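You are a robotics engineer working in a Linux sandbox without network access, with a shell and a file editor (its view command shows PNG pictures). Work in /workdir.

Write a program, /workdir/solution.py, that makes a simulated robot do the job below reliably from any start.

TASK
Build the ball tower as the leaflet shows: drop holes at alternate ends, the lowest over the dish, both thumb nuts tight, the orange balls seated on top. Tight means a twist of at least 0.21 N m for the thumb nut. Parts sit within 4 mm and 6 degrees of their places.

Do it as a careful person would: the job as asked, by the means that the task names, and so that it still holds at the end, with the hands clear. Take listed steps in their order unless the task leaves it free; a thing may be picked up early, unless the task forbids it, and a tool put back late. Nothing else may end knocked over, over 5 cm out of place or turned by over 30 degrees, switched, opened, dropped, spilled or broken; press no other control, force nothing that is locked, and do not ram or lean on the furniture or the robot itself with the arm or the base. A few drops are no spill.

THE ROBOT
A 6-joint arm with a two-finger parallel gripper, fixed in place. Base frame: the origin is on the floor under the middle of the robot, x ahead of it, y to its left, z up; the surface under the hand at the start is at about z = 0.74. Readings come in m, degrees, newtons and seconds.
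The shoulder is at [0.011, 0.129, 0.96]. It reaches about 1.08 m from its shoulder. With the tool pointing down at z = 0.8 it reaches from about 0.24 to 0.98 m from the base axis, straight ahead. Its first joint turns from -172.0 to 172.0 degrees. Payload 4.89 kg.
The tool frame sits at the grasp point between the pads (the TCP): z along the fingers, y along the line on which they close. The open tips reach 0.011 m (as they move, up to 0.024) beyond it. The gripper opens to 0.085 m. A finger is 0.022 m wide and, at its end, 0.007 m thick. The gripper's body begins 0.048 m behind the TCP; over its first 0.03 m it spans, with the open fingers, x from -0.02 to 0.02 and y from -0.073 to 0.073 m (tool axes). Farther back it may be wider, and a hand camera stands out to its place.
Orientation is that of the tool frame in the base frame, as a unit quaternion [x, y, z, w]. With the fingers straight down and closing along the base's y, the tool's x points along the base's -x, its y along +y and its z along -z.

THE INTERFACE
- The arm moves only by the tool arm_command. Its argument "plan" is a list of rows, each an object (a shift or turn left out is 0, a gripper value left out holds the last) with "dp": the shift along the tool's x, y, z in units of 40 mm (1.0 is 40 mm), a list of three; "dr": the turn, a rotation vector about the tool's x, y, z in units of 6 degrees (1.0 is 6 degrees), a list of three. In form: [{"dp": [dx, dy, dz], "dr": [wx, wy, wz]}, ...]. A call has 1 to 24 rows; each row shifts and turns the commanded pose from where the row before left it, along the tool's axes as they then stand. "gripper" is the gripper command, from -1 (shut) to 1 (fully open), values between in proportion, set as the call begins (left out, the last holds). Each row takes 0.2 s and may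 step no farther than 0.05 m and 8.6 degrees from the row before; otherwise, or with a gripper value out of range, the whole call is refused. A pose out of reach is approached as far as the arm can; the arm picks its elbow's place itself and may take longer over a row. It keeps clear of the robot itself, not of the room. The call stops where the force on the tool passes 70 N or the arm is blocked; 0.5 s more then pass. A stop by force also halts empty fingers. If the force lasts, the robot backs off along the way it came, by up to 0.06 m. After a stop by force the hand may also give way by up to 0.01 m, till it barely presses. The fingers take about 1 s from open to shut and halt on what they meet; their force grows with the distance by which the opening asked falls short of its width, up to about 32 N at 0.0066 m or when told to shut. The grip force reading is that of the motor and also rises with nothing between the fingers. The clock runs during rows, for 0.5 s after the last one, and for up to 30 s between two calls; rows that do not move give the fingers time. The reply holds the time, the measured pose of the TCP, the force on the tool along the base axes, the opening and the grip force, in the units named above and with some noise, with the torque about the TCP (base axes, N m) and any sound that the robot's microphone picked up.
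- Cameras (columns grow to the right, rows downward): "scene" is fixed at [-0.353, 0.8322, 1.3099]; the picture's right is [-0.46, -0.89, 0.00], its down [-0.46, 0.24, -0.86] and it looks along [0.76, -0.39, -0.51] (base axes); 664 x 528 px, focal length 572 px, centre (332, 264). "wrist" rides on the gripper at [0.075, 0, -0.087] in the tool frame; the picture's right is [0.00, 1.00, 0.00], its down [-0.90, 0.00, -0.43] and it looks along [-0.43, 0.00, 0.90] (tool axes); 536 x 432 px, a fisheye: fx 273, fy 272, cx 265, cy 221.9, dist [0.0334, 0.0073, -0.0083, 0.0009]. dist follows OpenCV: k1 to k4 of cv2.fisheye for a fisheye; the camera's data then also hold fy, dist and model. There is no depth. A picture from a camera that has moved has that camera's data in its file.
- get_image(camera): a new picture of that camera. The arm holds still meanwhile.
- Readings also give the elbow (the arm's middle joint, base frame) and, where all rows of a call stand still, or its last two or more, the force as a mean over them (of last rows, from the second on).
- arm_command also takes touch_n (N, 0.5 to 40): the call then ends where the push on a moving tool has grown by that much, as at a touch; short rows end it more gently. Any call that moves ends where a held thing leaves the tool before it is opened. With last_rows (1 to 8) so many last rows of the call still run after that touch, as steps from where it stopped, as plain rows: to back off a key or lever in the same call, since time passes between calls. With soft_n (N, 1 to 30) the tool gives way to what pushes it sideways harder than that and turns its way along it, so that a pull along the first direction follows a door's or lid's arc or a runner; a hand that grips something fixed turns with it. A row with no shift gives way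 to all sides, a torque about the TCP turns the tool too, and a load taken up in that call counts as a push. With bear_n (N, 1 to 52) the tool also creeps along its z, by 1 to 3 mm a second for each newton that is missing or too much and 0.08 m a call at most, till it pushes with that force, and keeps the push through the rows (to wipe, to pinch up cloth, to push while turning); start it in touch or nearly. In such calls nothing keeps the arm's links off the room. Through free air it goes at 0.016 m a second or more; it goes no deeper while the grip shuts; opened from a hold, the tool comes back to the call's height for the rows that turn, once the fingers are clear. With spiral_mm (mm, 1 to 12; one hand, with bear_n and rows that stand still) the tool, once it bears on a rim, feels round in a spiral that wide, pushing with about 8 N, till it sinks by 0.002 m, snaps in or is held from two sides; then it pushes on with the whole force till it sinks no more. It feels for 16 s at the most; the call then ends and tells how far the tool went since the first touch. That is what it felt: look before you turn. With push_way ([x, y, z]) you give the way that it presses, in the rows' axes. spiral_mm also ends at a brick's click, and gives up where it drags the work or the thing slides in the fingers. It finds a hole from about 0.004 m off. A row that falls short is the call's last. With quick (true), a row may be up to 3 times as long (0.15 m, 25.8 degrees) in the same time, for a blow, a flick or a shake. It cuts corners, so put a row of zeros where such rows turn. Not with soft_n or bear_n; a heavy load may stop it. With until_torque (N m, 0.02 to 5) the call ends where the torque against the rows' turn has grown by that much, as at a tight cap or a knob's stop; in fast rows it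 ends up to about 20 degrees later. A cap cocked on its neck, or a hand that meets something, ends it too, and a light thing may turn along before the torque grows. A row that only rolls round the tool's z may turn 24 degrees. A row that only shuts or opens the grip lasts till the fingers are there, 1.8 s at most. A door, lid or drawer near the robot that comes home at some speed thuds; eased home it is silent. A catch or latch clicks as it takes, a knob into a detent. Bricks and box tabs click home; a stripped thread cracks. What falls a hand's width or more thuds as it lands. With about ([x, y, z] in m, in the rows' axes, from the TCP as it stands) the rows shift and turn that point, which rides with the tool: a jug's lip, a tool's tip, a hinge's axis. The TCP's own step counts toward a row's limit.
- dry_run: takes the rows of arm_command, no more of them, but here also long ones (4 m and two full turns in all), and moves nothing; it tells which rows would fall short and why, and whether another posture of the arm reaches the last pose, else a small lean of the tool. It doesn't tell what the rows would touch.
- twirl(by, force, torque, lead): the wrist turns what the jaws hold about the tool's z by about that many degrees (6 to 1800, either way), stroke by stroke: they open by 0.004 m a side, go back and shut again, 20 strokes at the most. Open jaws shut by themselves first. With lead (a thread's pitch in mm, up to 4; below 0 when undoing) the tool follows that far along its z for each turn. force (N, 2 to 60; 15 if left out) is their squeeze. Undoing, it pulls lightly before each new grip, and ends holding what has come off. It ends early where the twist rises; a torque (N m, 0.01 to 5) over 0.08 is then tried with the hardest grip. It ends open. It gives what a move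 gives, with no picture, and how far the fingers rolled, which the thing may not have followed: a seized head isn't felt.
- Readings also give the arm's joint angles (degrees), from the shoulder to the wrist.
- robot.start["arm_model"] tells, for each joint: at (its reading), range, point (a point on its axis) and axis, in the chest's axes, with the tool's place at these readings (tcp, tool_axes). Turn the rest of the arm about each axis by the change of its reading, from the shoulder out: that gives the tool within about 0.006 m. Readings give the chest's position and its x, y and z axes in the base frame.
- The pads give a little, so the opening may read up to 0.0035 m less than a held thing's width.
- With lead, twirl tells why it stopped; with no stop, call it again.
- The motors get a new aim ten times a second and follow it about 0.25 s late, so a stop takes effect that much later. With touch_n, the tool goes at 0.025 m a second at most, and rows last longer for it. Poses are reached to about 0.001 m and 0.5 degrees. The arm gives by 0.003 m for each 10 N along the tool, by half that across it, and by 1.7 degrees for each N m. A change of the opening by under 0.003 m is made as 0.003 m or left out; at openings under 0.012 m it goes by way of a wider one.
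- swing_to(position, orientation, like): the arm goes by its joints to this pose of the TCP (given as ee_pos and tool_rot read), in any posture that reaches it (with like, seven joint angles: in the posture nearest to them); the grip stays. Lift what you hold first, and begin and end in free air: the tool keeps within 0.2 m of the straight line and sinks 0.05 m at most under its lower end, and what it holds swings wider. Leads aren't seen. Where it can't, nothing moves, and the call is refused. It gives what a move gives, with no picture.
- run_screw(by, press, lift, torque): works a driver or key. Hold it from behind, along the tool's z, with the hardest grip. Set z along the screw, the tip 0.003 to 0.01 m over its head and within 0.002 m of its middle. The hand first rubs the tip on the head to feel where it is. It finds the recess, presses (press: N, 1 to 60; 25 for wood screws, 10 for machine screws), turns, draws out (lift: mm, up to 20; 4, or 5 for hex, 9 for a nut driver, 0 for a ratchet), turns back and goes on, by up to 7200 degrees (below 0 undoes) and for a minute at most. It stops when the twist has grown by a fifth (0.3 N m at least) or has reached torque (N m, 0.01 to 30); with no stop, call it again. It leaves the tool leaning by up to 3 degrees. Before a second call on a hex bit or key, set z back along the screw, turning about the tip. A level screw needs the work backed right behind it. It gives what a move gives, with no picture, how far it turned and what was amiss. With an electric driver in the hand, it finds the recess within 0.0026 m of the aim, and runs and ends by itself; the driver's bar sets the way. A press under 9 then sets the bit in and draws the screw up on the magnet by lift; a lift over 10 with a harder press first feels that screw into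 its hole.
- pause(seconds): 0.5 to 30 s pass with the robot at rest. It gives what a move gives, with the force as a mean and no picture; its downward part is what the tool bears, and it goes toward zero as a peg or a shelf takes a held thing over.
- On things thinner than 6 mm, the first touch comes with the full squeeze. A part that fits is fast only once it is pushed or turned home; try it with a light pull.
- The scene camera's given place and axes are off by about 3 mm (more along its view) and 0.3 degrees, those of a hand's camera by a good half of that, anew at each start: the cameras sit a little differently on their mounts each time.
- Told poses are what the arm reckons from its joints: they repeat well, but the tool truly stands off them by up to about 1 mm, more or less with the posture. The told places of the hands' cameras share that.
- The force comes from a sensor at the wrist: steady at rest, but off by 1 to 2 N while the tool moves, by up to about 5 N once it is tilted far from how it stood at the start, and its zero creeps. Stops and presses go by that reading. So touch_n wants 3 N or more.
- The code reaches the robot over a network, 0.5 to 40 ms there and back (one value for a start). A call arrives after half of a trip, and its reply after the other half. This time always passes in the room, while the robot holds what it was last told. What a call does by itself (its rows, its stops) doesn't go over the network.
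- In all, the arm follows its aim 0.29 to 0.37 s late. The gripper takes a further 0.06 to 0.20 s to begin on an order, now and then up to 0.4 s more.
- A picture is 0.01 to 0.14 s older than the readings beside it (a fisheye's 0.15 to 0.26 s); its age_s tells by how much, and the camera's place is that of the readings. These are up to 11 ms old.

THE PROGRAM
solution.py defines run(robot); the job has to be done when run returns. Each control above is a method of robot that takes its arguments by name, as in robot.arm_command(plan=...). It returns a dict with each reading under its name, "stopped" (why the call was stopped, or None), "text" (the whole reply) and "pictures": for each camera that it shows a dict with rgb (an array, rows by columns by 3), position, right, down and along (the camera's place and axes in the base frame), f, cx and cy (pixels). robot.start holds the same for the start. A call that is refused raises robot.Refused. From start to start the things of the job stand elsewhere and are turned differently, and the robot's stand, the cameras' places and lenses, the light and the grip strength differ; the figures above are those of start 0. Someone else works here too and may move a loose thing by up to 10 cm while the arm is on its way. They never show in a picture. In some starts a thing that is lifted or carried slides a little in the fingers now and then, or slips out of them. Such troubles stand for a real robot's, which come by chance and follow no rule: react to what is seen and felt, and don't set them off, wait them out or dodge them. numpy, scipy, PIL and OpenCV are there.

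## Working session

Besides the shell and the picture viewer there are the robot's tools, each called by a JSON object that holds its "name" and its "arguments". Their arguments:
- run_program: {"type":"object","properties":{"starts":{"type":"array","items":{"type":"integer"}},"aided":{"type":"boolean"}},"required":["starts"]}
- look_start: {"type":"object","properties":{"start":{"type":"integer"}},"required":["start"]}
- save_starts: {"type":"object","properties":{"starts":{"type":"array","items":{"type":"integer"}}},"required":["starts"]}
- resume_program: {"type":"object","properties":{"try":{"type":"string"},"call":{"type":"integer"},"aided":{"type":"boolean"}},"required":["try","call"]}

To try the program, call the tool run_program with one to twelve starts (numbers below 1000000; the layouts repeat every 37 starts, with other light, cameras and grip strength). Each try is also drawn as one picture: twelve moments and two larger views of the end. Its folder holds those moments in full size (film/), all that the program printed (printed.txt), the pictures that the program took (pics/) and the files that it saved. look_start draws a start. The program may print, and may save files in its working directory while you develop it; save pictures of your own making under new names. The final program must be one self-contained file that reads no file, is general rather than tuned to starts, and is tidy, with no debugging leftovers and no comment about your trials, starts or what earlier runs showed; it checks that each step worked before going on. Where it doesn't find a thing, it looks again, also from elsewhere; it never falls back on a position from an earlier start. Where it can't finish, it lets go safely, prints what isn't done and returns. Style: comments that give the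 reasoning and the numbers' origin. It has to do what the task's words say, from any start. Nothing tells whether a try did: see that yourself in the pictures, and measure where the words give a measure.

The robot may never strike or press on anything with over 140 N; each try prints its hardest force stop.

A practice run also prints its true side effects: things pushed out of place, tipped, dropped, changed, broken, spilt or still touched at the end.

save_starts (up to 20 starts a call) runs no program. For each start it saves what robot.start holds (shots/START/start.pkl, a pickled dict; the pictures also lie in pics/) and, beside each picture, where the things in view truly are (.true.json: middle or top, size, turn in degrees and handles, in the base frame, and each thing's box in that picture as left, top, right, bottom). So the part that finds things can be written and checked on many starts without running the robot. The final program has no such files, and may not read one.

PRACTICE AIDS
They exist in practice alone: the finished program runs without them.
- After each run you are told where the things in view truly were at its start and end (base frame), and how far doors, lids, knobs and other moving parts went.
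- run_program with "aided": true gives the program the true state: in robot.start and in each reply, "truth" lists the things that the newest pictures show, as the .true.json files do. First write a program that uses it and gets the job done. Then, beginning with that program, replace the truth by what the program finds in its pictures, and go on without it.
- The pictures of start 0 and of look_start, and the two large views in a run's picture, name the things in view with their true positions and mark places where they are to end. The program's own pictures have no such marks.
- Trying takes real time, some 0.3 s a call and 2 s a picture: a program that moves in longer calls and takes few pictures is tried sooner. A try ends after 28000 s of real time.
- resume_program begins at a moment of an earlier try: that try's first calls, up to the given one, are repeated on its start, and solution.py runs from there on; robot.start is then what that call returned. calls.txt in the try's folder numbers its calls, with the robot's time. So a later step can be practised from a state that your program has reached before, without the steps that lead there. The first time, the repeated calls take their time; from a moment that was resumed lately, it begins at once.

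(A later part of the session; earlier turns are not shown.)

```bash
cd /workdir && cat src/a_head.py src/b_arm.py
```

```text
"""Builds the ball tower of the leaflet with one arm and its wrist camera.

The order is the leaflet's: the dish onto its ring; four times two spacers and a ramp, with the
drop holes at alternate ends and the lowest over the dish; the top bar; the two thumb nuts; and
last the balls and the funnel.

There is no depth picture, so each thing is found by fitting its outline, which is known, to the
edges in the wrist camera's pictures. Each part is looked at before it is taken, in the fingers,
beside the tower, and in its place. A check that fails raises a Mishap: the hand gets clear and
empty, the bench is looked at anew, and the step is tried again.

A "match" is the share of an outline that lies on clear edges. A part in plain view reaches 0.6 to
0.9 and bare table about 0.1; the limits in between are the lower, the paler or shinier the part.
"""
import contextlib
import copy
import itertools

import cv2
import numpy as np
from scipy import ndimage
from scipy.linalg import block_diag
from scipy.spatial.transform import Rotation

# Lengths are in metres and angles in degrees, in the robot's base frame.
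# The kit's sizes were measured in rectified close-ups from the wrist camera.
TABLE = 0.74
# Flat-sided things: length, width and height. The leaflet's are those of its sloping face.
BOXES = {"base": (0.249, 0.079, 0.022), "ramp": (0.240, 0.034, 0.015), "bar": (0.240, 0.036, 0.028),
         "board": (0.190, 0.134, 0.008), "leaflet": (0.420, 0.300, 0.006)}
# Round things: radius and height.
ROUND = {"spacer": (0.009, 0.024), "nut": (0.014, 0.014), "dish": (0.0235, 0.016),
         "funnel": (0.026, 0.028), "ball": (0.0095, 0.019)}
# Half cross-sections: corners (distance from the middle, height), in mm, up the outside and down the inside.
PROFILES = {kind: np.array(corners) / 1000 for kind, corners in {
    "spacer": [(4.4, 0), (9, 0), (9, 24), (4.4, 24)],
    "nut": [(4.4, 0), (7.4, 0), (7.4, 6), (14, 6), (14, 14), (4.4, 14)],
    "dish": [(0, 0), (23.5, 0), (23.5, 16), (21, 16), (21, 2.5), (0, 2.5)],
    "funnel": [(10.4, 0), (13.7, 0), (13.7, 8), (18, 8), (26, 16.5), (26, 28), (23.4, 28), (23.4, 17.5), (10.4, 9)],
    "ball": [(0, 0), (9.5, 9.5), (0, 19)],
    "ramp": [(17, 0), (17, 15)], "bar": [(9, 0), (18, 20), (18, 28)],
    "base": [(39.5, 0), (39.5, 22)], "board": [(67, 0), (67, 8)]}.items()}
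# The tilts at which these cross-sections can come to rest after a fall.
TILTS = {"spacer": (0, 90), "nut": (0, 42, 90, 180), "dish": (0, 90, 180), "funnel": (0, 53, 90, 180), "ball": (0,),
         "ramp": (0, 90, -90, 180), "bar": (0, 66, -66, 90, -90, 180)}
ROD_X, ROD_RADIUS, ROD_TOP = 0.108, 0.004, TABLE + 0.223
PITCH = 1.25                        # of an M8 thread, in mm
THREAD_START = ROD_TOP - 0.011      # a nut slides on till its underside is here
THREAD_END = ROD_TOP - 0.0175       # here the rods grow thicker by a small step
DROP_X = 0.068                      # of the ring on the base, and of a ramp's drop hole
FUNNEL_X, SEATS_X = 0.050, (-0.022, -0.062)
BAR_PLATE, LEAFLET_SLOPE = 0.008, 60.0
# The ramps from the bottom up, as in the leaflet, with their hues.
RAMPS = {"red": 2, "yellow": 46, "green": 130, "blue": 218}

KIT = {"base": 1, "ramp": 4, "bar": 1, "spacer": 8, "nut": 2, "dish": 1, "funnel": 1, "ball": 2}
OPEN = 0.085                        # the fingers' widest opening
TRAVEL = 1.06                       # TCP height at which a held part clears rods and leaflet
HOVER = 0.06                        # height from which the hand looks at a part before it takes it
# Arcs to take pictures from (radius, azimuths); the second set is for another look.
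SWEEPS = [[(0.55, range(-48, 43, 18)), (0.8, range(39, -40, -13))],
          [(0.4, range(-60, 61, 20)), (0.64, range(54, -55, -12)), (0.82, range(-45, 46, 10))]]
# Where else to feel for a rod, toward the camera's side and along the closing line. Its chamfer takes
# up about 1.3 mm, and wriggling 1 mm more. One picture tells least about the first of these two ways.
SEARCH = np.array([(0, 0), (0, 0), (1, 0), (-1, 0), (2, 0), (-2, 0), (0, 1), (0, -1)]) * 0.0016

UP = np.array([0.0, 0.0, 1.0])


class Failed(Exception):
    """The job cannot go on; the text says why."""


class Mishap(Failed):
    """Something went wrong that a fresh look and another go may mend."""


def turn(vector):
    """Rotation matrix of a rotation vector in degrees."""
    return Rotation.from_rotvec(vector, degrees=True).as_matrix()


def turn_between(a, b):
    """Rotation vector, in degrees and in a's axes, that takes frame a to frame b."""
    return Rotation.from_matrix(a.T @ b).as_rotvec(degrees=True)


def heading(angle):
    a = np.radians(angle)
    return np.stack([np.cos(a), np.sin(a), 0 * a], -1)


def bearing(vector):
    return np.degrees(np.arctan2(vector[1], vector[0]))


def wrap(angle):
    return (angle + 180) % 360 - 180


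def unit(vector):
    return vector / np.maximum(np.linalg.norm(vector, axis=-1, keepdims=True), 1e-12)


def hand_frame(azimuth, lean=0.0, side=0.0):
    """Tool axes with the fingers down and the camera's side toward azimuth.

    side tips the closing line out of the level. A positive lean then tips the hand's
    body about that line, toward the camera's side.
    """
    x = heading(azimuth)
    return np.column_stack([x, np.cross(-UP, x), -UP]) @ turn([side, 0, 0]) @ turn([0, -lean, 0])


def way_up(frames):
    """The steepest way up between the pads. Along it, open fingers pass a thing without touching it."""
    closing = frames[..., 1]
    return unit(UP - closing[..., 2:] * closing)


# --------------------------------------------------------------------------------------
# The arm: kinematics, its bulk, and ways through free air
# --------------------------------------------------------------------------------------

class Kinematics:
    """Closed-form model of the six joints, in the posture that the arm starts in."""

    def __init__(self, start):
        model = start["arm_model"]
        points = np.array(model["point"]) + start["chest position"]
        tcp = np.array(model["tcp"]) + start["chest position"]
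        across = np.array(model["axis"][1])
        tool_z = np.array(model["tool_axes"][2])
        self.origin = points[0]
        # Shoulder, elbow and wrist lie in parallel planes, each offset along "across".
        self.offsets = (points[[1, 3, 5]] - self.origin) @ across
        flat = points - np.outer((points - self.origin) @ across, across)
        self.upper = np.linalg.norm(flat[3] - flat[1])
        self.fore = np.linalg.norm(flat[4] - flat[3])
        self.hand = (tcp - points[5]) @ tool_z
        self.link = np.linalg.norm(tcp - self.hand * tool_z - points[5])
        self.limits = np.array(model["range"])[[0, 1, 3, 4, 5, 6]]
        # Keep off the joints' stops, and off the stretched elbow where the arm tracks badly.
        # At 123 degrees of the first joint, the shoulder meets the robot's mast.
        self.limits += [3, -3]
        self.limits[2, 0], self.limits[0, 1] = 8, 121

    def polar(self, point):
        """Distance and bearing of a point from the first joint's axis."""
        offset = np.asarray(point)[:2] - self.origin[:2]
        return np.hypot(*offset), bearing(offset)

    def at(self, radius, azimuth, height):
        return np.append(self.origin[:2], height) + radius * heading(azimuth)

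    def joints(self, points, frames):
        """Joint angles for tool poses (n x 3, n x 3 x 3); rows of NaN where out of reach."""
        points, frames = np.reshape(points, (-1, 3)), np.reshape(frames, (-1, 3, 3))
        x, z = frames[:, :, 0], frames[:, :, 2]
        wrist = points - self.hand * z - self.origin
        with np.errstate(invalid="ignore"):
            yaw = np.arctan2(wrist[:, 1], wrist[:, 0]) - np.arcsin(self.offsets[2] / np.hypot(*wrist.T[:2]))
            radial, across = heading(np.degrees(yaw)), heading(np.degrees(yaw) + 90)
            link = unit(np.cross(z, across))
            end = wrist - self.link * link
            out, up = np.sum(end * radial, 1), end[:, 2]
            elbow = np.arccos((out ** 2 + up ** 2 - self.upper ** 2 - self.fore ** 2) / (2 * self.upper * self.fore))
            shoulder = np.arctan2(out, up) - np.arctan2(self.fore * np.sin(elbow),
                                                        self.upper + self.fore * np.cos(elbow))
            pitch = shoulder + elbow + np.arctan2(link[:, 2], np.sum(link * radial, 1))
            roll = np.arctan2(np.sum(np.cross(-link, x) * z, 1), -np.sum(link * x, 1))
            q = np.degrees(np.column_stack([yaw, shoulder, elbow, pitch, np.arccos(np.sum(z * across, 1)), roll]))
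            q[~np.all((q >= self.limits[:, 0]) & (q <= self.limits[:, 1]), 1)] = np.nan
        return q

    def chain(self, q):
        """Shoulder, elbow and forearm's end (in the first joint's plane), across, link, TCP, frame."""
        q = np.reshape(q, (-1, 6))
        radial, across = heading(q[:, 0]), heading(q[:, 0] + 90)
        a = np.radians(q)[:, :, None]

        def along(angle):
            return np.sin(angle) * radial + np.cos(angle) * UP

        elbow = self.origin + self.upper * along(a[:, 1])
        end = elbow + self.fore * along(a[:, 1] + a[:, 2])
        link = along(a[:, 1] + a[:, 2] - a[:, 3] + np.pi / 2)
        z = np.cos(a[:, 4]) * across + np.sin(a[:, 4]) * np.cross(across, link)
        x = -np.cos(a[:, 5]) * link - np.sin(a[:, 5]) * np.cross(z, link)
        tcp = end + self.offsets[2] * across + self.link * link + self.hand * z
        return elbow, end, across, link, tcp, np.stack([x, np.cross(z, x), z], -1)

    def pose(self, q):
        return self.chain(q)[-2:]

    def links(self, q):
        """Centres (n x m x 3) and radii of balls that cover the arm down to the flange."""
        elbow, end, across, link, _, _ = self.chain(q)
        shoulder_off, elbow_off, wrist_off = self.offsets
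        balls = [(self.origin + t * (elbow - self.origin) + shoulder_off * across, 0.062)
                 for t in np.linspace(0.5, 1, 6)]
        balls += [(elbow + off * across, 0.066) for off in np.linspace(elbow_off, shoulder_off + 0.03, 4)]
        balls += [(elbow + t * (end - elbow) + elbow_off * across, 0.062) for t in np.linspace(0.1, 1, 10)]
        balls += [(end + off * across, 0.06) for off in (-0.03, 0.04)]
        balls += [(end + off * across, 0.05) for off in (0.085, wrist_off)]
        balls += [(end + wrist_off * across + t * link, 0.05) for t in (-0.025, 0.05, 0.1, 0.12)]
        return np.stack([centre for centre, _ in balls], 1), np.array([radius for _, radius in balls])


def tip_reach(gap):
    """How far the finger tips stand beyond the TCP: they swing on links 57 mm long."""
    return 0.024 - 0.057 + np.sqrt(0.057 ** 2 - (gap / 2 - 0.005) ** 2)


def hand_balls(gap):
    """Balls (x, y, z, radius in the tool frame) that cover the hand at this opening.

    The fingers' size and the camera's place are as given; the rest is from pictures of the hand.
    """
    tip, half = tip_reach(gap), gap / 2
    finger = [(x, half + 0.0035, tip - 0.004, 0.004) for x in (-0.008, -0.003, 0.003, 0.008)]
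    finger += [(x, half + 0.0055, tip - 0.013, 0.006) for x in (-0.006, 0.006)]
    finger += [(x, half + 0.008, tip - 0.025, 0.008) for x in (-0.005, 0.005)]
    finger += [(x, half + 0.014, tip - 0.043, 0.014) for x in (-0.005, 0.005)]
    finger += [(0, half / 2 + 0.035, -0.045, 0.019), (0, 0.052, -0.072, 0.022), (0, 0.02, -0.07, 0.023)]
    body = [(0, 0, z, 0.042) for z in (-0.11, -0.135, -0.16, -0.185, -0.215)] + [(0, 0, -0.242, 0.05)]
    camera = [(0.082, 0, -0.1, 0.028), (0.052, 0, -0.115, 0.018)]
    # Opposite the camera, a box stands out from the body.
    box = [(-0.044, y, z, 0.016) for y in (-0.009, 0.009) for z in (-0.091, -0.105, -0.119)]
    box += [(-0.036, 0, -0.178, 0.011)]
    return np.array(finger + [(x, -y, z, r) for x, y, z, r in finger] + body + camera + box)


class Solid:
    """An obstacle: a box whose outline in its own x-y plane is widened by a radius."""

    def __init__(self, centre, frame, half, radius=0.0):
        self.centre, self.frame = np.asarray(centre, float), frame
        self.half, self.radius = np.asarray(half, float), radius
        self.top = self.centre[2] + np.abs(frame[2]) @ self.half

    def distance(self, points):
        d = np.abs((points - self.centre) @ self.frame) - self.half
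        plan = np.linalg.norm(np.maximum(d[..., :2], 0), axis=-1) + np.minimum(d[..., :2].max(-1), 0) - self.radius
        return np.hypot(np.maximum(plan, 0), np.maximum(d[..., 2], 0)) + np.minimum(np.maximum(plan, d[..., 2]), 0)


# The robot's own mast behind its right shoulder, as dry_run outlines it.
MAST = Solid([-0.097, -0.176, 1.2], np.eye(3), [0, 0, 0.5], 0.03)


def clearance(kin, q, balls, solids):
    """Least distance to the solids, for each row of q, of the hand's balls and of the arm's links."""
    tcp, frames = kin.pose(q)
    hand = tcp[:, None] + np.einsum("nij,mj->nmi", frames, balls[:, :3])
    arm, radii = kin.links(q)
    # Finger tips work right down at the table, so only the bigger balls keep their distance from it.
    hand_gap = np.min(hand[..., 2] - balls[:, 3] - TABLE + 0.05 * (balls[:, 3] < 0.015), 1)
    arm_gap = (arm[..., 2] - radii - TABLE).min(1)
    for solid in [MAST, *solids]:
        near = solid.distance(tcp) < (0.16 if solid.top < TABLE + 0.04 else 0.4)
        hand_gap[near] = np.minimum(hand_gap[near], (solid.distance(hand[near]) - balls[:, 3]).min(1))
        if solid.top > TABLE + 0.04:
            arm_gap = np.minimum(arm_gap, (solid.distance(arm) - radii).min(1))
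    return hand_gap, arm_gap


def joint_line(a, b, step=1.0):
    """Joint angles evenly from a to b; the wrist joints sweep less room per degree."""
    count = int(np.max(np.abs(b - a) * [1, 1, 1, 0.5, 0.5, 0.25]) / step) + 2
    return a + np.linspace(0, 1, count)[:, None] * (b - a)


def straight_line(p0, frame0, p1, frame1, step=0.008, turn_step=3.0):
    """Tool poses evenly along a straight line, both ends included."""
    spin = turn_between(frame0, frame1)
    count = int(max(np.linalg.norm(p1 - p0) / step, np.linalg.norm(spin) / turn_step)) + 2
    t = np.linspace(0, 1, count)[:, None]
    return p0 + t * (p1 - p0), frame0 @ turn(t * spin)


def is_clear(kin, path, balls, solids, ends):
    """Whether a path of joint angles keeps off the solids. It may be a piece of the way between two ends."""
    end_gaps = np.minimum(*clearance(kin, ends, balls, solids))
    away = np.linalg.norm(kin.pose(path)[0][:, None] - kin.pose(ends)[0], axis=2)
    # Moving, the arm lags and strays; near the two ends it is slow and may be as close as there.
    wanted = np.minimum(0.02, np.min(np.minimum(end_gaps, 0.012) - 0.004 + 0.08 * away, 1))
    return np.all(np.minimum(*clearance(kin, path, balls, solids)) > wanted)


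def level_paths(kin, p0, frame0, p1, frame1):
    """Joint angles along a straight line on which the hand turns about the upright, one way round or the other."""
    short = wrap(bearing(frame1[:, 1]) - bearing(frame0[:, 1]))
    rest = turn_between(turn(short * UP) @ frame0, frame1)
    for swing in (short, short - np.copysign(360, short)):
        count = int(max(np.linalg.norm(p1 - p0) / 0.008, abs(swing) / 3, np.linalg.norm(rest) / 3)) + 2
        t = np.linspace(0, 1, count)[:, None]
        path = kin.joints(p0 + t * (p1 - p0), turn(t * swing * UP) @ frame0 @ turn(t * rest))
        if not np.isnan(path).any() and np.abs(np.diff(path, axis=0)).max() < 12:
            yield path


def route(kin, start, goal, balls, solids):
    """Joint angles to pass through from start to goal, or None. Long ways go over the top of things."""
    ends, frames = kin.pose([start, goal])

    def is_free(a, b):
        return is_clear(kin, joint_line(a, b), balls, solids, np.array([start, goal]))

    if (np.hypot(*(ends[0] - ends[1])[:2]) < 0.05 or ends[:, 2].min() > TRAVEL - 0.06) and is_free(start, goal):
        return [goal]

    def ways_up(q, point, frame):
        radius, azimuth = kin.polar(point)
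        upright = hand_frame(bearing(np.cross(frame[:, 1], -UP)))
        for back, rise, aside in itertools.product((0, 0.05, 0.1, 0.18, 0.3), (0, 0.06), (0, 8, -8, 16, -16)):
            for axes in (frame, upright):
                above = kin.joints(kin.at(radius - back, azimuth + aside, TRAVEL + rise), turn([0, 0, aside]) @ axes)[0]
                if not np.isnan(above[0]) and is_free(q, above):
                    yield above

    for count in (1, 12):
        firsts, lasts = (list(itertools.islice(ways_up(*end), count)) for end in zip((start, goal), ends, frames))
        for first, last in itertools.product(firsts, lasts):
            if is_free(first, last):
                return [first] * int(ends[0, 2] < TRAVEL - 0.06 or not is_free(start, last)) + [last, goal]
            points, axes = kin.pose((first + last) / 2)
            middle = kin.joints(kin.at(0.55, kin.polar(points[0])[1], TRAVEL + 0.08), axes)[0]
            if not np.isnan(middle[0]) and is_free(first, middle) and is_free(middle, last):
                return [first, middle, last, goal]
    return None


class Arm:
    """Moves the tool and keeps the latest readings."""

    def __init__(self, robot):
        self.robot, self.kin = robot, Kinematics(robot.start)
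        self.note(robot.start)

    def note(self, reply):
        self.reply = reply
        self.p = np.array(reply["ee_pos"])
        self.frame = Rotation.from_quat(reply["tool_rot"]).as_matrix()
        self.q = np.array(reply["joint angles"])[[0, 1, 3, 4, 5, 6]]
        self.gap, self.stopped = reply["finger_gap"], reply["stopped"]
        self.force = np.array(reply.get("mean force", reply["contact_force"]))
        return reply

    def follow(self, points, frames, still=0, gap=None, **options):
        """One row to each pose in turn, then rows that stand still. False if a call was stopped or fell short."""
        rows, p, frame = [], self.p, self.frame
        for point, goal in zip(points, frames):
            rows.append({"dp": list(frame.T @ (point - p) / 0.04), "dr": list(turn_between(frame, goal) / 6)})
            p, frame = point, goal
        rows, points = rows + [{"dp": [0, 0, 0]}] * still, [*points, *[p] * still]
        if gap is not None:
            options["gripper"] = float(np.clip(2 * gap / OPEN - 1, -1, 1))
        for chunk in np.array_split(np.arange(len(rows)), (len(rows) + 23) // 24):
            self.note(self.robot.arm_command(plan=[rows[i] for i in chunk], **options))
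            fell_short = "out of reach" in self.reply["text"] and np.linalg.norm(self.p - points[chunk[-1]]) > 0.004
            if self.stopped or fell_short:
                return False
        return True

    def line(self, point, frame=None, step=0.03, **options):
        frame = self.frame if frame is None else frame
        points, frames = straight_line(self.p, self.frame, np.asarray(point, float), frame, step, 6.0)
        return self.follow(points[1:], frames[1:], **options)

    def through(self, path, step=0.042, **options):
        """Along a path of joint angles, easing in and out."""
        points, frames = self.kin.pose(path)
        # The model and the arm's own reckoning differ a little; fade that out along the way.
        points += np.linspace(1, 0, len(path))[:, None] * (self.p - points[0])
        turns = Rotation.from_matrix(frames[:-1].transpose(0, 2, 1) @ frames[1:]).magnitude()
        # Sinking at 0.055 m a second, a hand that met a rod's top would stay under 140 N.
        sinking = -np.diff(points[:, 2]) * (points[1:, 2] < TRAVEL - 0.02)
        # The other limits keep a row well under the 0.05 m and 8.6 degrees that it may have.
        cost = np.maximum.reduce([np.linalg.norm(np.diff(points, axis=0), axis=1) / step, np.degrees(turns) / 7.2,
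                                  np.abs(np.diff(path, axis=0)).max(1) / 9.0, sinking / 0.011])
        done = np.concatenate([[0], np.cumsum(cost + 1e-9)])
        speeds = np.ones(int(done[-1]) + 2)
        speeds[[0, -1]] = 0.5
        marks = np.cumsum(speeds) / speeds.sum() * done[-1]
        at = [np.column_stack([np.interp(marks, done, column) for column in table.T]) for table in (points, path)]
        return self.follow(at[0], self.kin.pose(at[1])[1], **options)

    def wait(self, rows=3, **options):
        return self.follow([], [], still=rows, **options)
```

View /workdir/runs/072_start214/film.png

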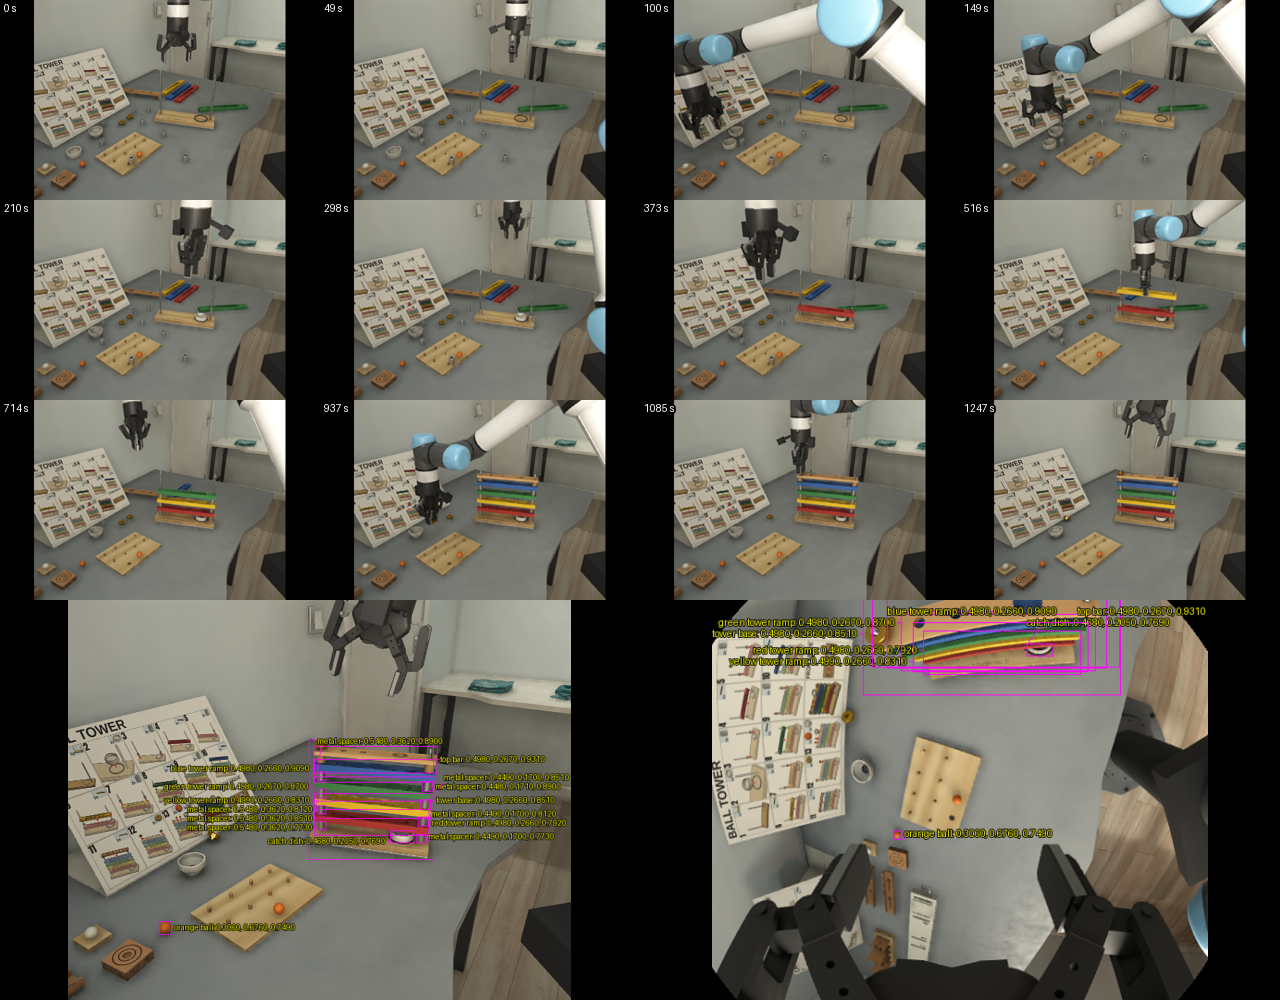

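View /workdir/runs/072_start213/film.png

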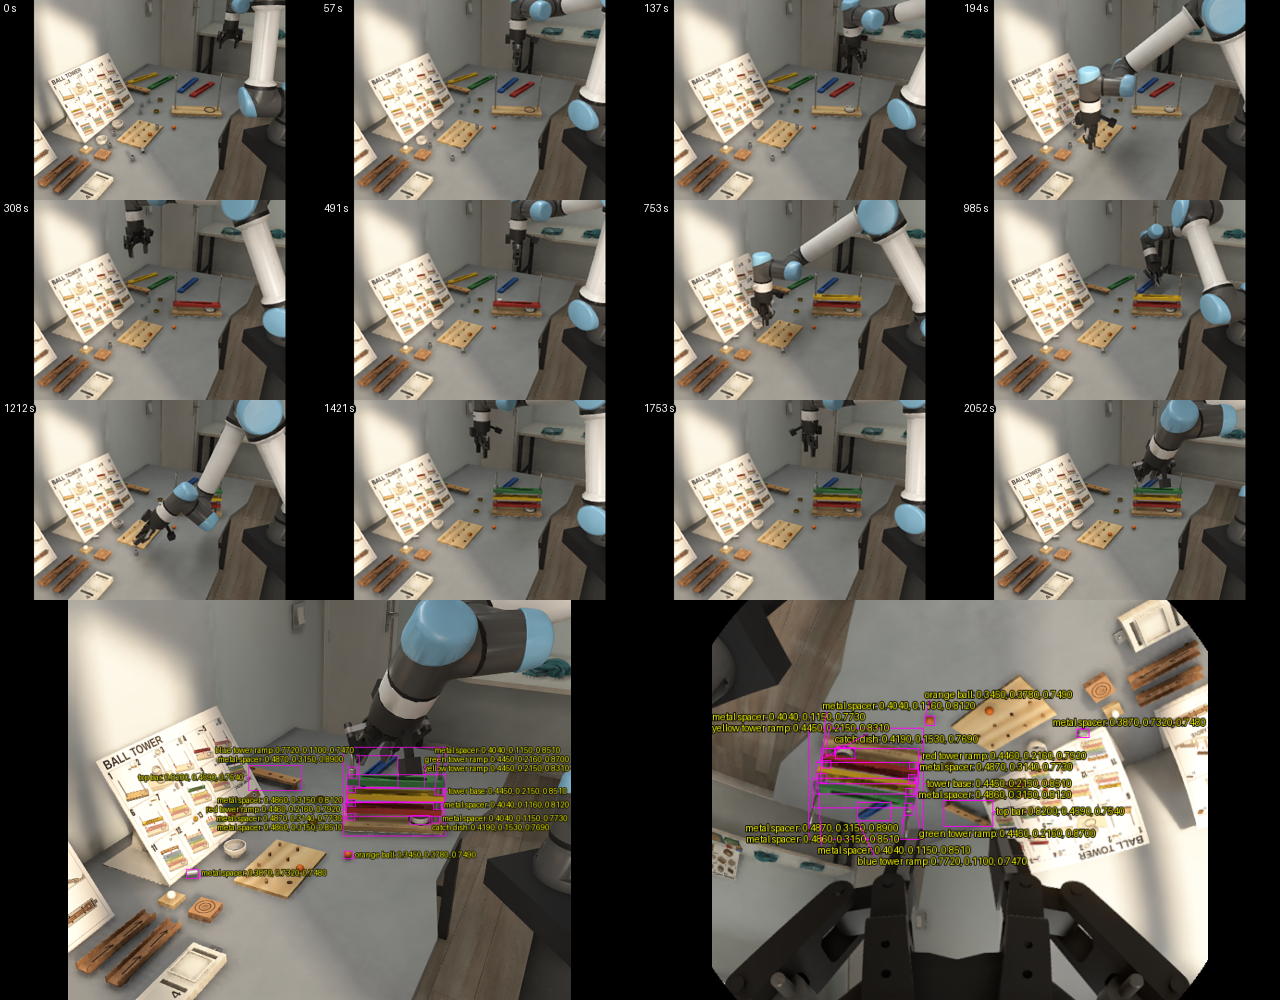

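```bash
cd /workdir && ls runs/072_start214/pics | tail -30; ls runs/072_start213/pics | tail -12; cat runs/072_start214/pics/$(ls runs/072_start214/pics | tail -2 | head -1); cat t/e9.py; cat final.sh build.sh
```

```text
499_wrist.json
499_wrist.png
504_wrist.json
504_wrist.png
520_wrist.json
520_wrist.png
524_wrist.json
524_wrist.png
534_wrist.json
534_wrist.png
536_wrist.json
536_wrist.png
538_wrist.json
538_wrist.png
540_wrist.json
540_wrist.png
542_wrist.json
542_wrist.png
544_wrist.json
544_wrist.png
546_wrist.json
546_wrist.png
552_wrist.json
552_wrist.png
554_wrist.json
554_wrist.png
556_wrist.json
556_wrist.png
561_wrist.json
561_wrist.png
941_wrist.json
941_wrist.png
947_wrist.json
947_wrist.png
949_wrist.json
949_wrist.png
951_wrist.json
951_wrist.png
953_wrist.json
953_wrist.png
956_wrist.json
956_wrist.png
{"position": [0.5998, 0.5298, 0.9127], "right": [-0.5675, -0.7831, -0.2545], "down": [-0.8007, 0.4526, 0.3925], "along": [-0.1922, 0.4265, -0.8838], "f": 273.0, "cx": 265.0, "cy": 221.9, "fy": 272.0, "dist": [0.0334, 0.0073, -0.0083, 0.0009], "model": "fisheye", "age_s": 0.21}
def run(robot):
    w=logged(Builder(robot)); t0=time.process_time()
    try:
        w.survey(); say(w,'survey',w.mount.error*[1e3,1e3,1e3,1,1,1],' '.join('%s%s%d'%(p.name[:3],'L'*int(p.lying),100*p.match) for p in w.bench.things))
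        w.build(); res='DONE'
    except Failed as e:
        res='FAILED %s'%e; say(w,res); w.look()
    w.withdraw()
    print(' '*3000); print(res,'cpu %.0f'%(time.process_time()-t0))
#!/bin/bash
# the finished program: the sources without the say() lines
cd /workdir; cat src/[a-z]_*.py | grep -v '^ *say(self' > solution.py; python3 -m py_compile solution.py; grep -n 'say(' solution.py; wc -l solution.py
#!/bin/bash
# usage: build.sh tail.py  -> solution.py = src/*.py + tail
cd /workdir; cat src/[a-y]_*.py > bt.py; cat bt.py "$@" > solution.py; python3 -m py_compile solution.py
```

```bash
cd /workdir && cat > t/tile.py <<'E'
import sys,cv2,numpy as np
d=sys.argv[1]; tiles=[]
for n in sys.argv[2:]:
    t=cv2.imread(f'runs/{d}/pics/{int(n):03d}_wrist.png'); cv2.putText(t,n,(5,25),0,.8,(0,255,255),2); tiles.append(t)
while len(tiles)%3: tiles.append(np.zeros_like(tiles[0]))
cv2.imwrite('v/a.png',np.vstack([np.hstack(tiles[i:i+3]) for i in range(0,len(tiles),3)]))
E
python3 t/tile.py 072_start214 520 524 552 554 556 561; ls runs/072_start213/pics | grep png | tail -130 | cut -d_ -f1 | tr '\n' ' '; cat src/d_find.py
```

```text
528 533 538 544 548 552 557 559 563 571 575 579 589 593 599 605 609 618 620 622 624 626 628 630 633 635 637 643 645 647 650 653 659 661 663 665 667 669 671 675 679 681 686 692 694 696 698 701 709 711 713 716 718 720 722 726 730 732 736 742 744 746 753 755 757 759 762 769 771 773 775 777 779 781 785 789 792 796 802 804 806 808 816 818 820 822 824 826 828 833 837 839 843 849 851 853 855 858 865 867 869 872 874 876 878 882 886 888 892 898 900 902 904 906 915 917 919 921 923 925 927 931 935 937 941 947 949 951 953 956 

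# --------------------------------------------------------------------------------------
# Finding things in a set of pictures
# --------------------------------------------------------------------------------------

def floor_under(points, supports):
    """The height that a thing over these points rests at: the table's, or the top of a flat support."""
    floor = np.full(points.shape[:-1], TABLE)
    for support in supports:
        half = np.array(BOXES[support.kind][:2]) / 2
        over = np.all(np.abs((points - support.origin) @ support.frame)[..., :2] < half, -1)
        floor = np.maximum(floor, over * (support.origin[2] + support.height))
    return floor


class TopView:
    """Pictures blended into a map of what is at one height over table and supports: colours, and edges' directions."""

    def __init__(self, views, height, cell=0.0015, supports=()):
        self.height, self.cell, self.supports = height, cell, supports
        # Each picture serves for a square about the place that it is aimed at.
        aims = np.array([view.eye + (view.eye[2] - height) * view.axes[:, 2] * [0.7, 0.7, 0] for view in views])
        spans = np.array([[min(0.36, 1.5 * (view.eye[2] - height))] for view in views])
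        self.corner = np.min(aims - spans, 0)[:2]
        size = self.index(np.max(aims + spans, 0)) + 2
        self.colour, self.edges = np.zeros((*size, 3), np.float32), np.zeros(size, np.complex64)
        self.weight = np.full(size, 1e-9, np.float32)
        for view, first, last in zip(views, self.index(aims - spans), self.index(aims + spans)):
            window = np.s_[first[0]:last[0], first[1]:last[1]]
            points = self.place(np.moveaxis(np.mgrid[window], 0, -1))
            pixels = view.project(points)
            colour = view.colours(pixels)
            # Steep sights count most: they show the least of the things' sides.
            slant = np.sum((points - view.eye)[..., :2] ** 2, -1) / (view.eye[2] - height) ** 2
            weight = cv2.blur(cv2.erode(np.float32(view.shows(pixels)), np.ones((13, 13))), (9, 9))
            weight *= np.exp(-slant / 0.15 - 4 * view.glare[view.index(pixels)])
            level = np.log(cv2.GaussianBlur(colour, (0, 0), 0.7) + 20)
            # Squaring the gradient makes an edge the same whichever side is the brighter.
            square = np.mean((np.gradient(level, axis=0) + 1j * np.gradient(level, axis=1)) ** 2, 2)
            steep = np.sqrt(np.abs(square)) + 1e-9
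            self.edges[window] += weight * square / steep ** 2 * np.clip((steep - 0.012) / 0.035, 0, 1)
            self.colour[window] += weight[..., None] * colour
            self.weight[window] += weight
        self.edges /= self.weight
        self.colour /= self.weight[..., None]

    def index(self, points):
        return np.int32((points[..., :2] - self.corner) / self.cell + 0.5)

    def place(self, index):
        points = np.insert(self.corner + index * self.cell, 2, self.height, axis=-1)
        points[..., 2] += floor_under(points, self.supports) - TABLE
        return points

    def search(self, pieces, yaws, count):
        """The best places (point, yaw, score) for a shape whose pieces all have to lie on edges."""
        reach = max(np.hypot(rows[:, 0], rows[:, 1]).max() for rows in pieces)
        shrink = 3 if reach > 0.05 else 1
        field = ndimage.gaussian_filter(self.edges, 0.6 * shrink)[::shrink, ::shrink]
        (height, width), cell = field.shape, self.cell * shrink
        margin = int(reach / cell) + 2
        real, imaginary = np.pad(field.real, margin), np.pad(field.imag, margin)
        best, best_yaw = np.zeros(field.shape, np.float32), np.zeros(field.shape)
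        for yaw in yaws:
            score, spin = 1.0, turn([0, 0, yaw]).T
            for rows in pieces:
                total = np.zeros(field.shape, np.float32)
                cells, ways = np.int32(rows[:, :3] @ spin / cell + margin + 0.5), rows[:, 3:6] @ spin
                for (i, j, _), (x, y, _) in zip(cells, ways):
                    window = np.s_[i:i + height, j:j + width]
                    total += cv2.addWeighted(real[window], y * y - x * x, imaginary[window], -2 * x * y, 0)
                score = score * np.maximum(total / len(rows), 0.02)
            best_yaw[score > best] = yaw
            best = np.maximum(best, score)
        best **= 1 / len(pieces)
        peaks = np.argwhere((best == ndimage.maximum_filter(best, 9)) & (best > 0.1))
        peaks = peaks[np.argsort(-best[tuple(peaks.T)])[:count]]
        return [(self.place(peak * shrink), best_yaw[tuple(peak)], best[tuple(peak)]) for peak in peaks]

    def table_colour(self):
        """Most of what is plain and right under the camera is table."""
        return np.median(self.colour[(self.weight > 0.3 * self.weight.max()) & (np.abs(self.edges) < 0.05)], 0)


def box_pieces(size):
    x, y = size[0] / 2, size[1] / 2
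    return [segment([-x, y, 0], [x, y, 0], 14), segment([-x, -y, 0], [x, -y, 0], 14),
            np.vstack([segment([end, -y, 0], [end, y, 0], 4) for end in (-x, x)])]


def ring_pieces(radius):
    return [arc(0 * UP, radius, 8, EDGE, middle, 120) for middle in (0, 120, 240)]


def steepest(views, point, count=3):
    """The views that show a point best: from nearly above, and without glare."""
    def fault(view):
        return 0.3 * view.glare[view.index(view.project(point))] - unit(view.eye - point)[2]

    return sorted((view for view in views if view.shows(view.project(point))), key=fault)[:count]


def colours_at(part, places, views):
    pixels = [view.project(part.at(places)) for view in views]
    return [colour for view, own in zip(views, pixels) for colour in view.colours(own[None])[0][view.shows(own)]]


def tint(part, places, views, white):
    """Hue (degrees), saturation and brightness, against the table's, of places on a part."""
    colour = np.median(colours_at(part, places, views) or [white], 0) / white
    return cv2.cvtColor(np.float32(colour)[None, None], cv2.COLOR_RGB2HSV)[0, 0]


def spot(x, z, radius):
    return arc([x, 0, z], radius, 12)[:, :3]


def fit_streak(part, views):
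    """Fits a lying spacer. It mirrors the grey table, so it shows only by the gleam along its back."""
    groups = [segment([x, 0, 0], [x + 0.008, 0, 0], 4) for x in (-0.012, -0.004, 0.004)]
    groups += [segment([-0.012, y, 0], [0.012, y, 0], 4) for y in (-0.009, 0.009)]
    groups += [segment([x, -0.003, 0], [x, 0.003, 0], 4) for x in (-0.015, 0.015)]
    groups += [arc(0 * UP, 0.023, 4, EDGE, middle, 60) for middle in range(0, 360, 60)]
    places = np.vstack(groups)
    centre, yaw = part.centre, bearing(part.frame[:, 2])
    for step, turn_step in ((0.002, 6), (0.0007, 2)):
        poses = np.array(list(itertools.product(range(-3, 4), repeat=3))) * [step, step, turn_step] + [*centre[:2], yaw]
        points = (np.insert(poses[:, :2], 2, centre[2] + 0.007, axis=1)[:, None]
                  + places[:, :1] * heading(poses[:, 2:]) + places[:, 1:2] * heading(poses[:, 2:] + 90))
        # In the blue channel the wooden tray, too, is darker than the gleam.
        level = np.log(np.stack([view.colours(view.project(points))[..., 2] for view in views]) + 10)
        level = level.reshape(len(views), len(poses), -1, 4).mean(-1)
        contrast = level[..., :3].min(-1) - level[..., 3:].max(-1)
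        best = np.argmax((contrast + 2 * (level[..., :3].mean(-1) - level[..., 3:7].mean(-1))).mean(0))
        centre[:2], yaw = poses[best, :2], poses[best, 2]
    result = resting("spacer", centre, yaw, 90, part.floor)
    result.match = np.mean(np.clip(contrast[:, best] / 0.25, -1, 1))
    return result


def refit(part, views):
    """The part as these views show it, if it lies within a few pixels of where it was thought to."""
    if part.rolled:
        return fit_streak(part, views)
    return fit(part, views, reaches=(16, 12, 8, 6, 4, 2.5) if part.kind == "leaflet" else (8, 5, 3, 2, 1.5, 1.5))


def fit_propped(part, views):
    """Fits a part that may have come to lie partly on others. That is less likely, so it counts for less."""
    # Rise, roll and pitch, as the heights of the kit's other parts would give them.
    if part.kind in BOXES:
        lifts = [(0.015, 0, 0), (0.009, 0, 4), (0.009, 0, -4), (0.019, 0, 9), (0.019, 0, -9),
                 (0.009, 18, 0), (0.009, -18, 0)]
    else:
        lifts = [(rise, 0, 0) for rise in (0.008, 0.015, 0.024)]
        lifts += [(rise, *slope * heading(way)[:2])
                  for rise, slope in ((0.006, 20), (0.009, 35)) for way in range(0, 360, 90)]
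    axes = turn([0, 0, part.yaw]).T
    freedom = block_diag(np.diag([0.02, 0.02, 0.006]), np.diag([6.0, 6.0, 10.0]) @ axes)
    poses = [part.moved(np.append(rise * UP, np.array([roll, pitch, 0]) @ axes)) for rise, roll, pitch in lifts]
    best = best_first(fit(pose, views, freedom, (8, 5, 3, 2, 1.5, 1.5)) for pose in poses)[0]
    best.match = (best.match - 0.1) * (best.floor > TABLE - 0.004)
    return best


def best_first(parts):
    return sorted(parts, key=lambda part: -part.match)


def looks_right(part, views, white):
    """Whether the colours, too, are those of this kind. Names a ramp after its hue."""
    if part.kind == "ramp":
        hue, saturation, _ = tint(part, spot(0.093, part.height / 2, 0.004), views, white)
        part.name = min(RAMPS, key=lambda name: abs(wrap(hue - RAMPS[name])))
        return saturation > 0.12
    if part.kind == "ball":
        hue, saturation, _ = tint(part, spot(0, part.height / 2, 0.004), views, white)
        return 10 < hue < 42 and saturation > 0.15 + tint(part, spot(0, 0, 0.016), views, white)[1]
    if part.kind == "leaflet":
        # Its print tells it from the wall behind the table.
        colours = colours_at(part, arc([0, 0.12, 0], 0.1, 100)[:, :3] @ turn([LEAFLET_SLOPE, 0, 0]).T, views)
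        return part.match > 0.62 and len(colours) > 30 and np.mean(np.abs(np.diff(colours, axis=0)) / white) > 0.035
    if part.rolled:
        return tint(part, segment(0 * UP, part.height * UP, 12)[:, :3], views, white)[1] < 0.25
    if part.kind == "nut" and part.lying:
        hue, saturation, _ = tint(part, spot(0, part.band[2], 0.01), views, white)
        return 25 < hue < 75 and saturation > 0.2
    if part.kind in ("spacer", "nut"):
        bore, face = (tint(part, spot(0, part.height, radius), views, white) for radius in (0.001, 0.0068))
        return bore[2] < 0.75 * face[2] and (part.kind == "nut" or face[1] < 0.25)
    if part.kind in ("dish", "funnel"):
        return tint(part, spot(0, part.height, 0.02), views, white)[1] < 0.25
    # Pale wood burns out to white in strong light, so it goes by its outline alone.
    return part.match > 0.55 or part.lying


def guesses(kind, tilt, low, high, count):
    """Rough poses for a kind at this tilt, from the top views at the low things' level and at the high ones'.
    Each is a list of the poses that look alike from above."""
    if kind == "leaflet":
        foot = [segment([x, 0, 0], [x + 0.14, 0, 0], 8) for x in (-0.21, -0.07, 0.07)]
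        # It faces the robot.
        return [[Part(kind, [*point[:2], TABLE] + along * heading(yaw),
                      turn([0, 0, yaw + 180 * (heading(yaw + 90) @ point < 0)]))
                 for along in (0, 0.022, -0.022)] for point, yaw, _ in low.search(foot, np.arange(0, 180, 2), 14)]
    if kind == "spacer" and tilt:
        gleams = low.search(box_pieces((0.023, 0.009)), np.arange(0, 180, 15), 120)
        return [[resting(kind, point, yaw, 90)] for point, yaw, _ in gleams]
    model = resting(kind, 0 * UP, 0, tilt, 0)
    width, thickness, _ = model.band
    across, tall = np.abs(model.frame[1:, 1:]) @ [width, thickness] if kind in BOXES else (width, thickness)
    top = high if model.waist[2] + tall / 2 > 0.02 else low
    if kind in BOXES:
        # A groove or a shadow may have been taken for a side, so the guess is also tried a little beside.
        return [[resting(kind, point + aside * heading(yaw + 90), yaw + flip, tilt)
                 for flip in (0, 180) for aside in (0, 0.007, -0.007)]
                for point, yaw, _ in top.search(box_pieces((BOXES[kind][0], across)), np.arange(0, 180, 3), count + 6)]
    if tilt % 180:
        rows = placed(model.outline((UP - model.origin) @ model.frame), model.origin, model.frame)
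        pieces = [third[::3] for third in np.array_split(rows[np.argsort(bearing(rows.T))], 3)]
        yaws = np.arange(0, 360, 20)
    else:
        pieces, yaws = ring_pieces(width / 2) + (ring_pieces(0.0044) if kind in ("spacer", "nut") else []), [0]
    places = top.search(pieces, yaws, 2 * count + 14)
    if kind == "spacer":
        # On a tray that glares, only the bore shows from above.
        places += top.search(ring_pieces(0.0044), yaws, 60)
    return [[resting(kind, point, yaw, tilt)] for point, yaw, _ in places]


def find(wanted, views, known, agreeing=3, supports=(), fallen=False):
    """Finds up to so many things of each kind, apart from the known ones, best first.

    A find has to match in that many views at once, which rules out the leaflet's drawings.
    Round things are looked for on the table, on the parts' tray and on the supports.
    Fallen things may lie in any way; such finds are less sure, and want a closer look.
    """
    low, high = (TopView(views, TABLE + height, supports=supports) for height in (0.012, 0.025))
    white, found = low.table_colour(), []

    def taken(part):
        return any(other.solid().distance(part.centre) < 0.004 or part.kind == "ramp" and other.name == part.name
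                   for other in known + found if other.kind != "board")

    def set_down(part):
        if part.kind in ROUND:
            trays = [other for other in known + found if other.kind == "board"]
            rise = floor_under(part.centre, [*supports, *trays]) - TABLE
            # A ball lies in one of the tray's holes.
            part.origin[2] += rise - 0.0022 * (part.kind == "ball" and rise > 0)
        return part

    def seen_in(part):
        return steepest(views, part.centre, 6 if part.kind == "leaflet" else agreeing)

    # Big things come first, so that their holes and corners are not taken for small ones.
    order = ["leaflet", "base", "board", "ramp", "bar", "funnel", "dish", "nut", "ball", "spacer"]
    for kind in sorted(wanted, key=order.index):
        missing = wanted[kind]
        # A lying spacer's match is of another sort, so the standing ones are taken first.
        for tilts in [(0,), (90,)] if kind == "spacer" else [TILTS[kind] if fallen else (0,)]:
            places = [list(map(set_down, poses))
                      for tilt in tilts if missing for poses in guesses(kind, tilt, low, high, missing)]
            fitted = best_first(best_first(refit(pose, seen_in(pose)) for pose in poses)[0]
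                                for poses in places if seen_in(poses[0]) and not taken(poses[0]))
            if fallen and kind in BOXES:
                propped = [fit_propped(part, seen_in(part)) for part in fitted[:4] if part.match < 0.65]
                fitted = best_first(fitted + propped)
            for part in fitted:
                if (missing and part.match > (0.35 if fallen else 0.52)
                        and looks_right(part, seen_in(part), white) and not taken(part)):
                    found.append(part)
                    missing -= 1
    return found


def find_tower(tower, views):
    """The tower as these pictures show it: where it was, else wherever the long sides of its top level show."""
    def fitted(guess, reaches=(8, 5, 3, 2, 1.5, 1.5)):
        return fit(guess, steepest(views, guess.centre, 4), reaches=reaches)

    if fitted(tower).match > 0.55:
        return fitted(tower)
    sides = box_pieces(BOXES["ramp" if tower.stack > tower.height else "base"])[:2]
    # Spacers and nuts hide the level's ends, so many places along it are tried.
    places = [(point + along * heading(yaw) + aside * heading(yaw + 90), wrap(2 * (yaw - tower.yaw)) / 2)
              for point, yaw, _ in TopView(views, TABLE + tower.stack).search(sides, np.arange(0, 180, 2), 5)
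              for along in np.linspace(-0.05, 0.05, 9) for aside in (0, 0.006, -0.006)]
    rough = [fitted(tower.moved(np.array([*(point - tower.origin)[:2], 0, 0, 0, spin])), (8, 4, 2))
             for point, spin in places]
    return best_first(map(fitted, [tower] + best_first(rough)[:5]))[0]


def identify(guess, views):
    """Tries all the ways in which a fallen part may lie on close-ups of it, and gives the best."""
    if guess.kind == "ball":
        return fit(guess, views, 0.02 * np.eye(3, 6), (14, 10, 7, 4, 2.5, 1.5, 1.5))
    floor = TABLE if guess.kind in BOXES else guess.floor
    poses = [resting(guess.kind, guess.waist, guess.yaw + yaw, tilt, floor, guess.name) for tilt in TILTS[guess.kind]
             for yaw in ((0, 180) if guess.kind in BOXES else range(0, 360, 45) if tilt % 180 else (0,))]
    fitted = best_first(fit(pose, views, reaches=(14, 10, 7, 4, 2.5, 1.5, 1.5)) for pose in [guess] + poses)
    # On top of another part, one that is the right way up may match worse than the others do at first.
    return best_first(fitted + [fit_propped(part, views) for part in fitted[:4] + poses[:1 + (guess.kind in BOXES)]])[0]
```

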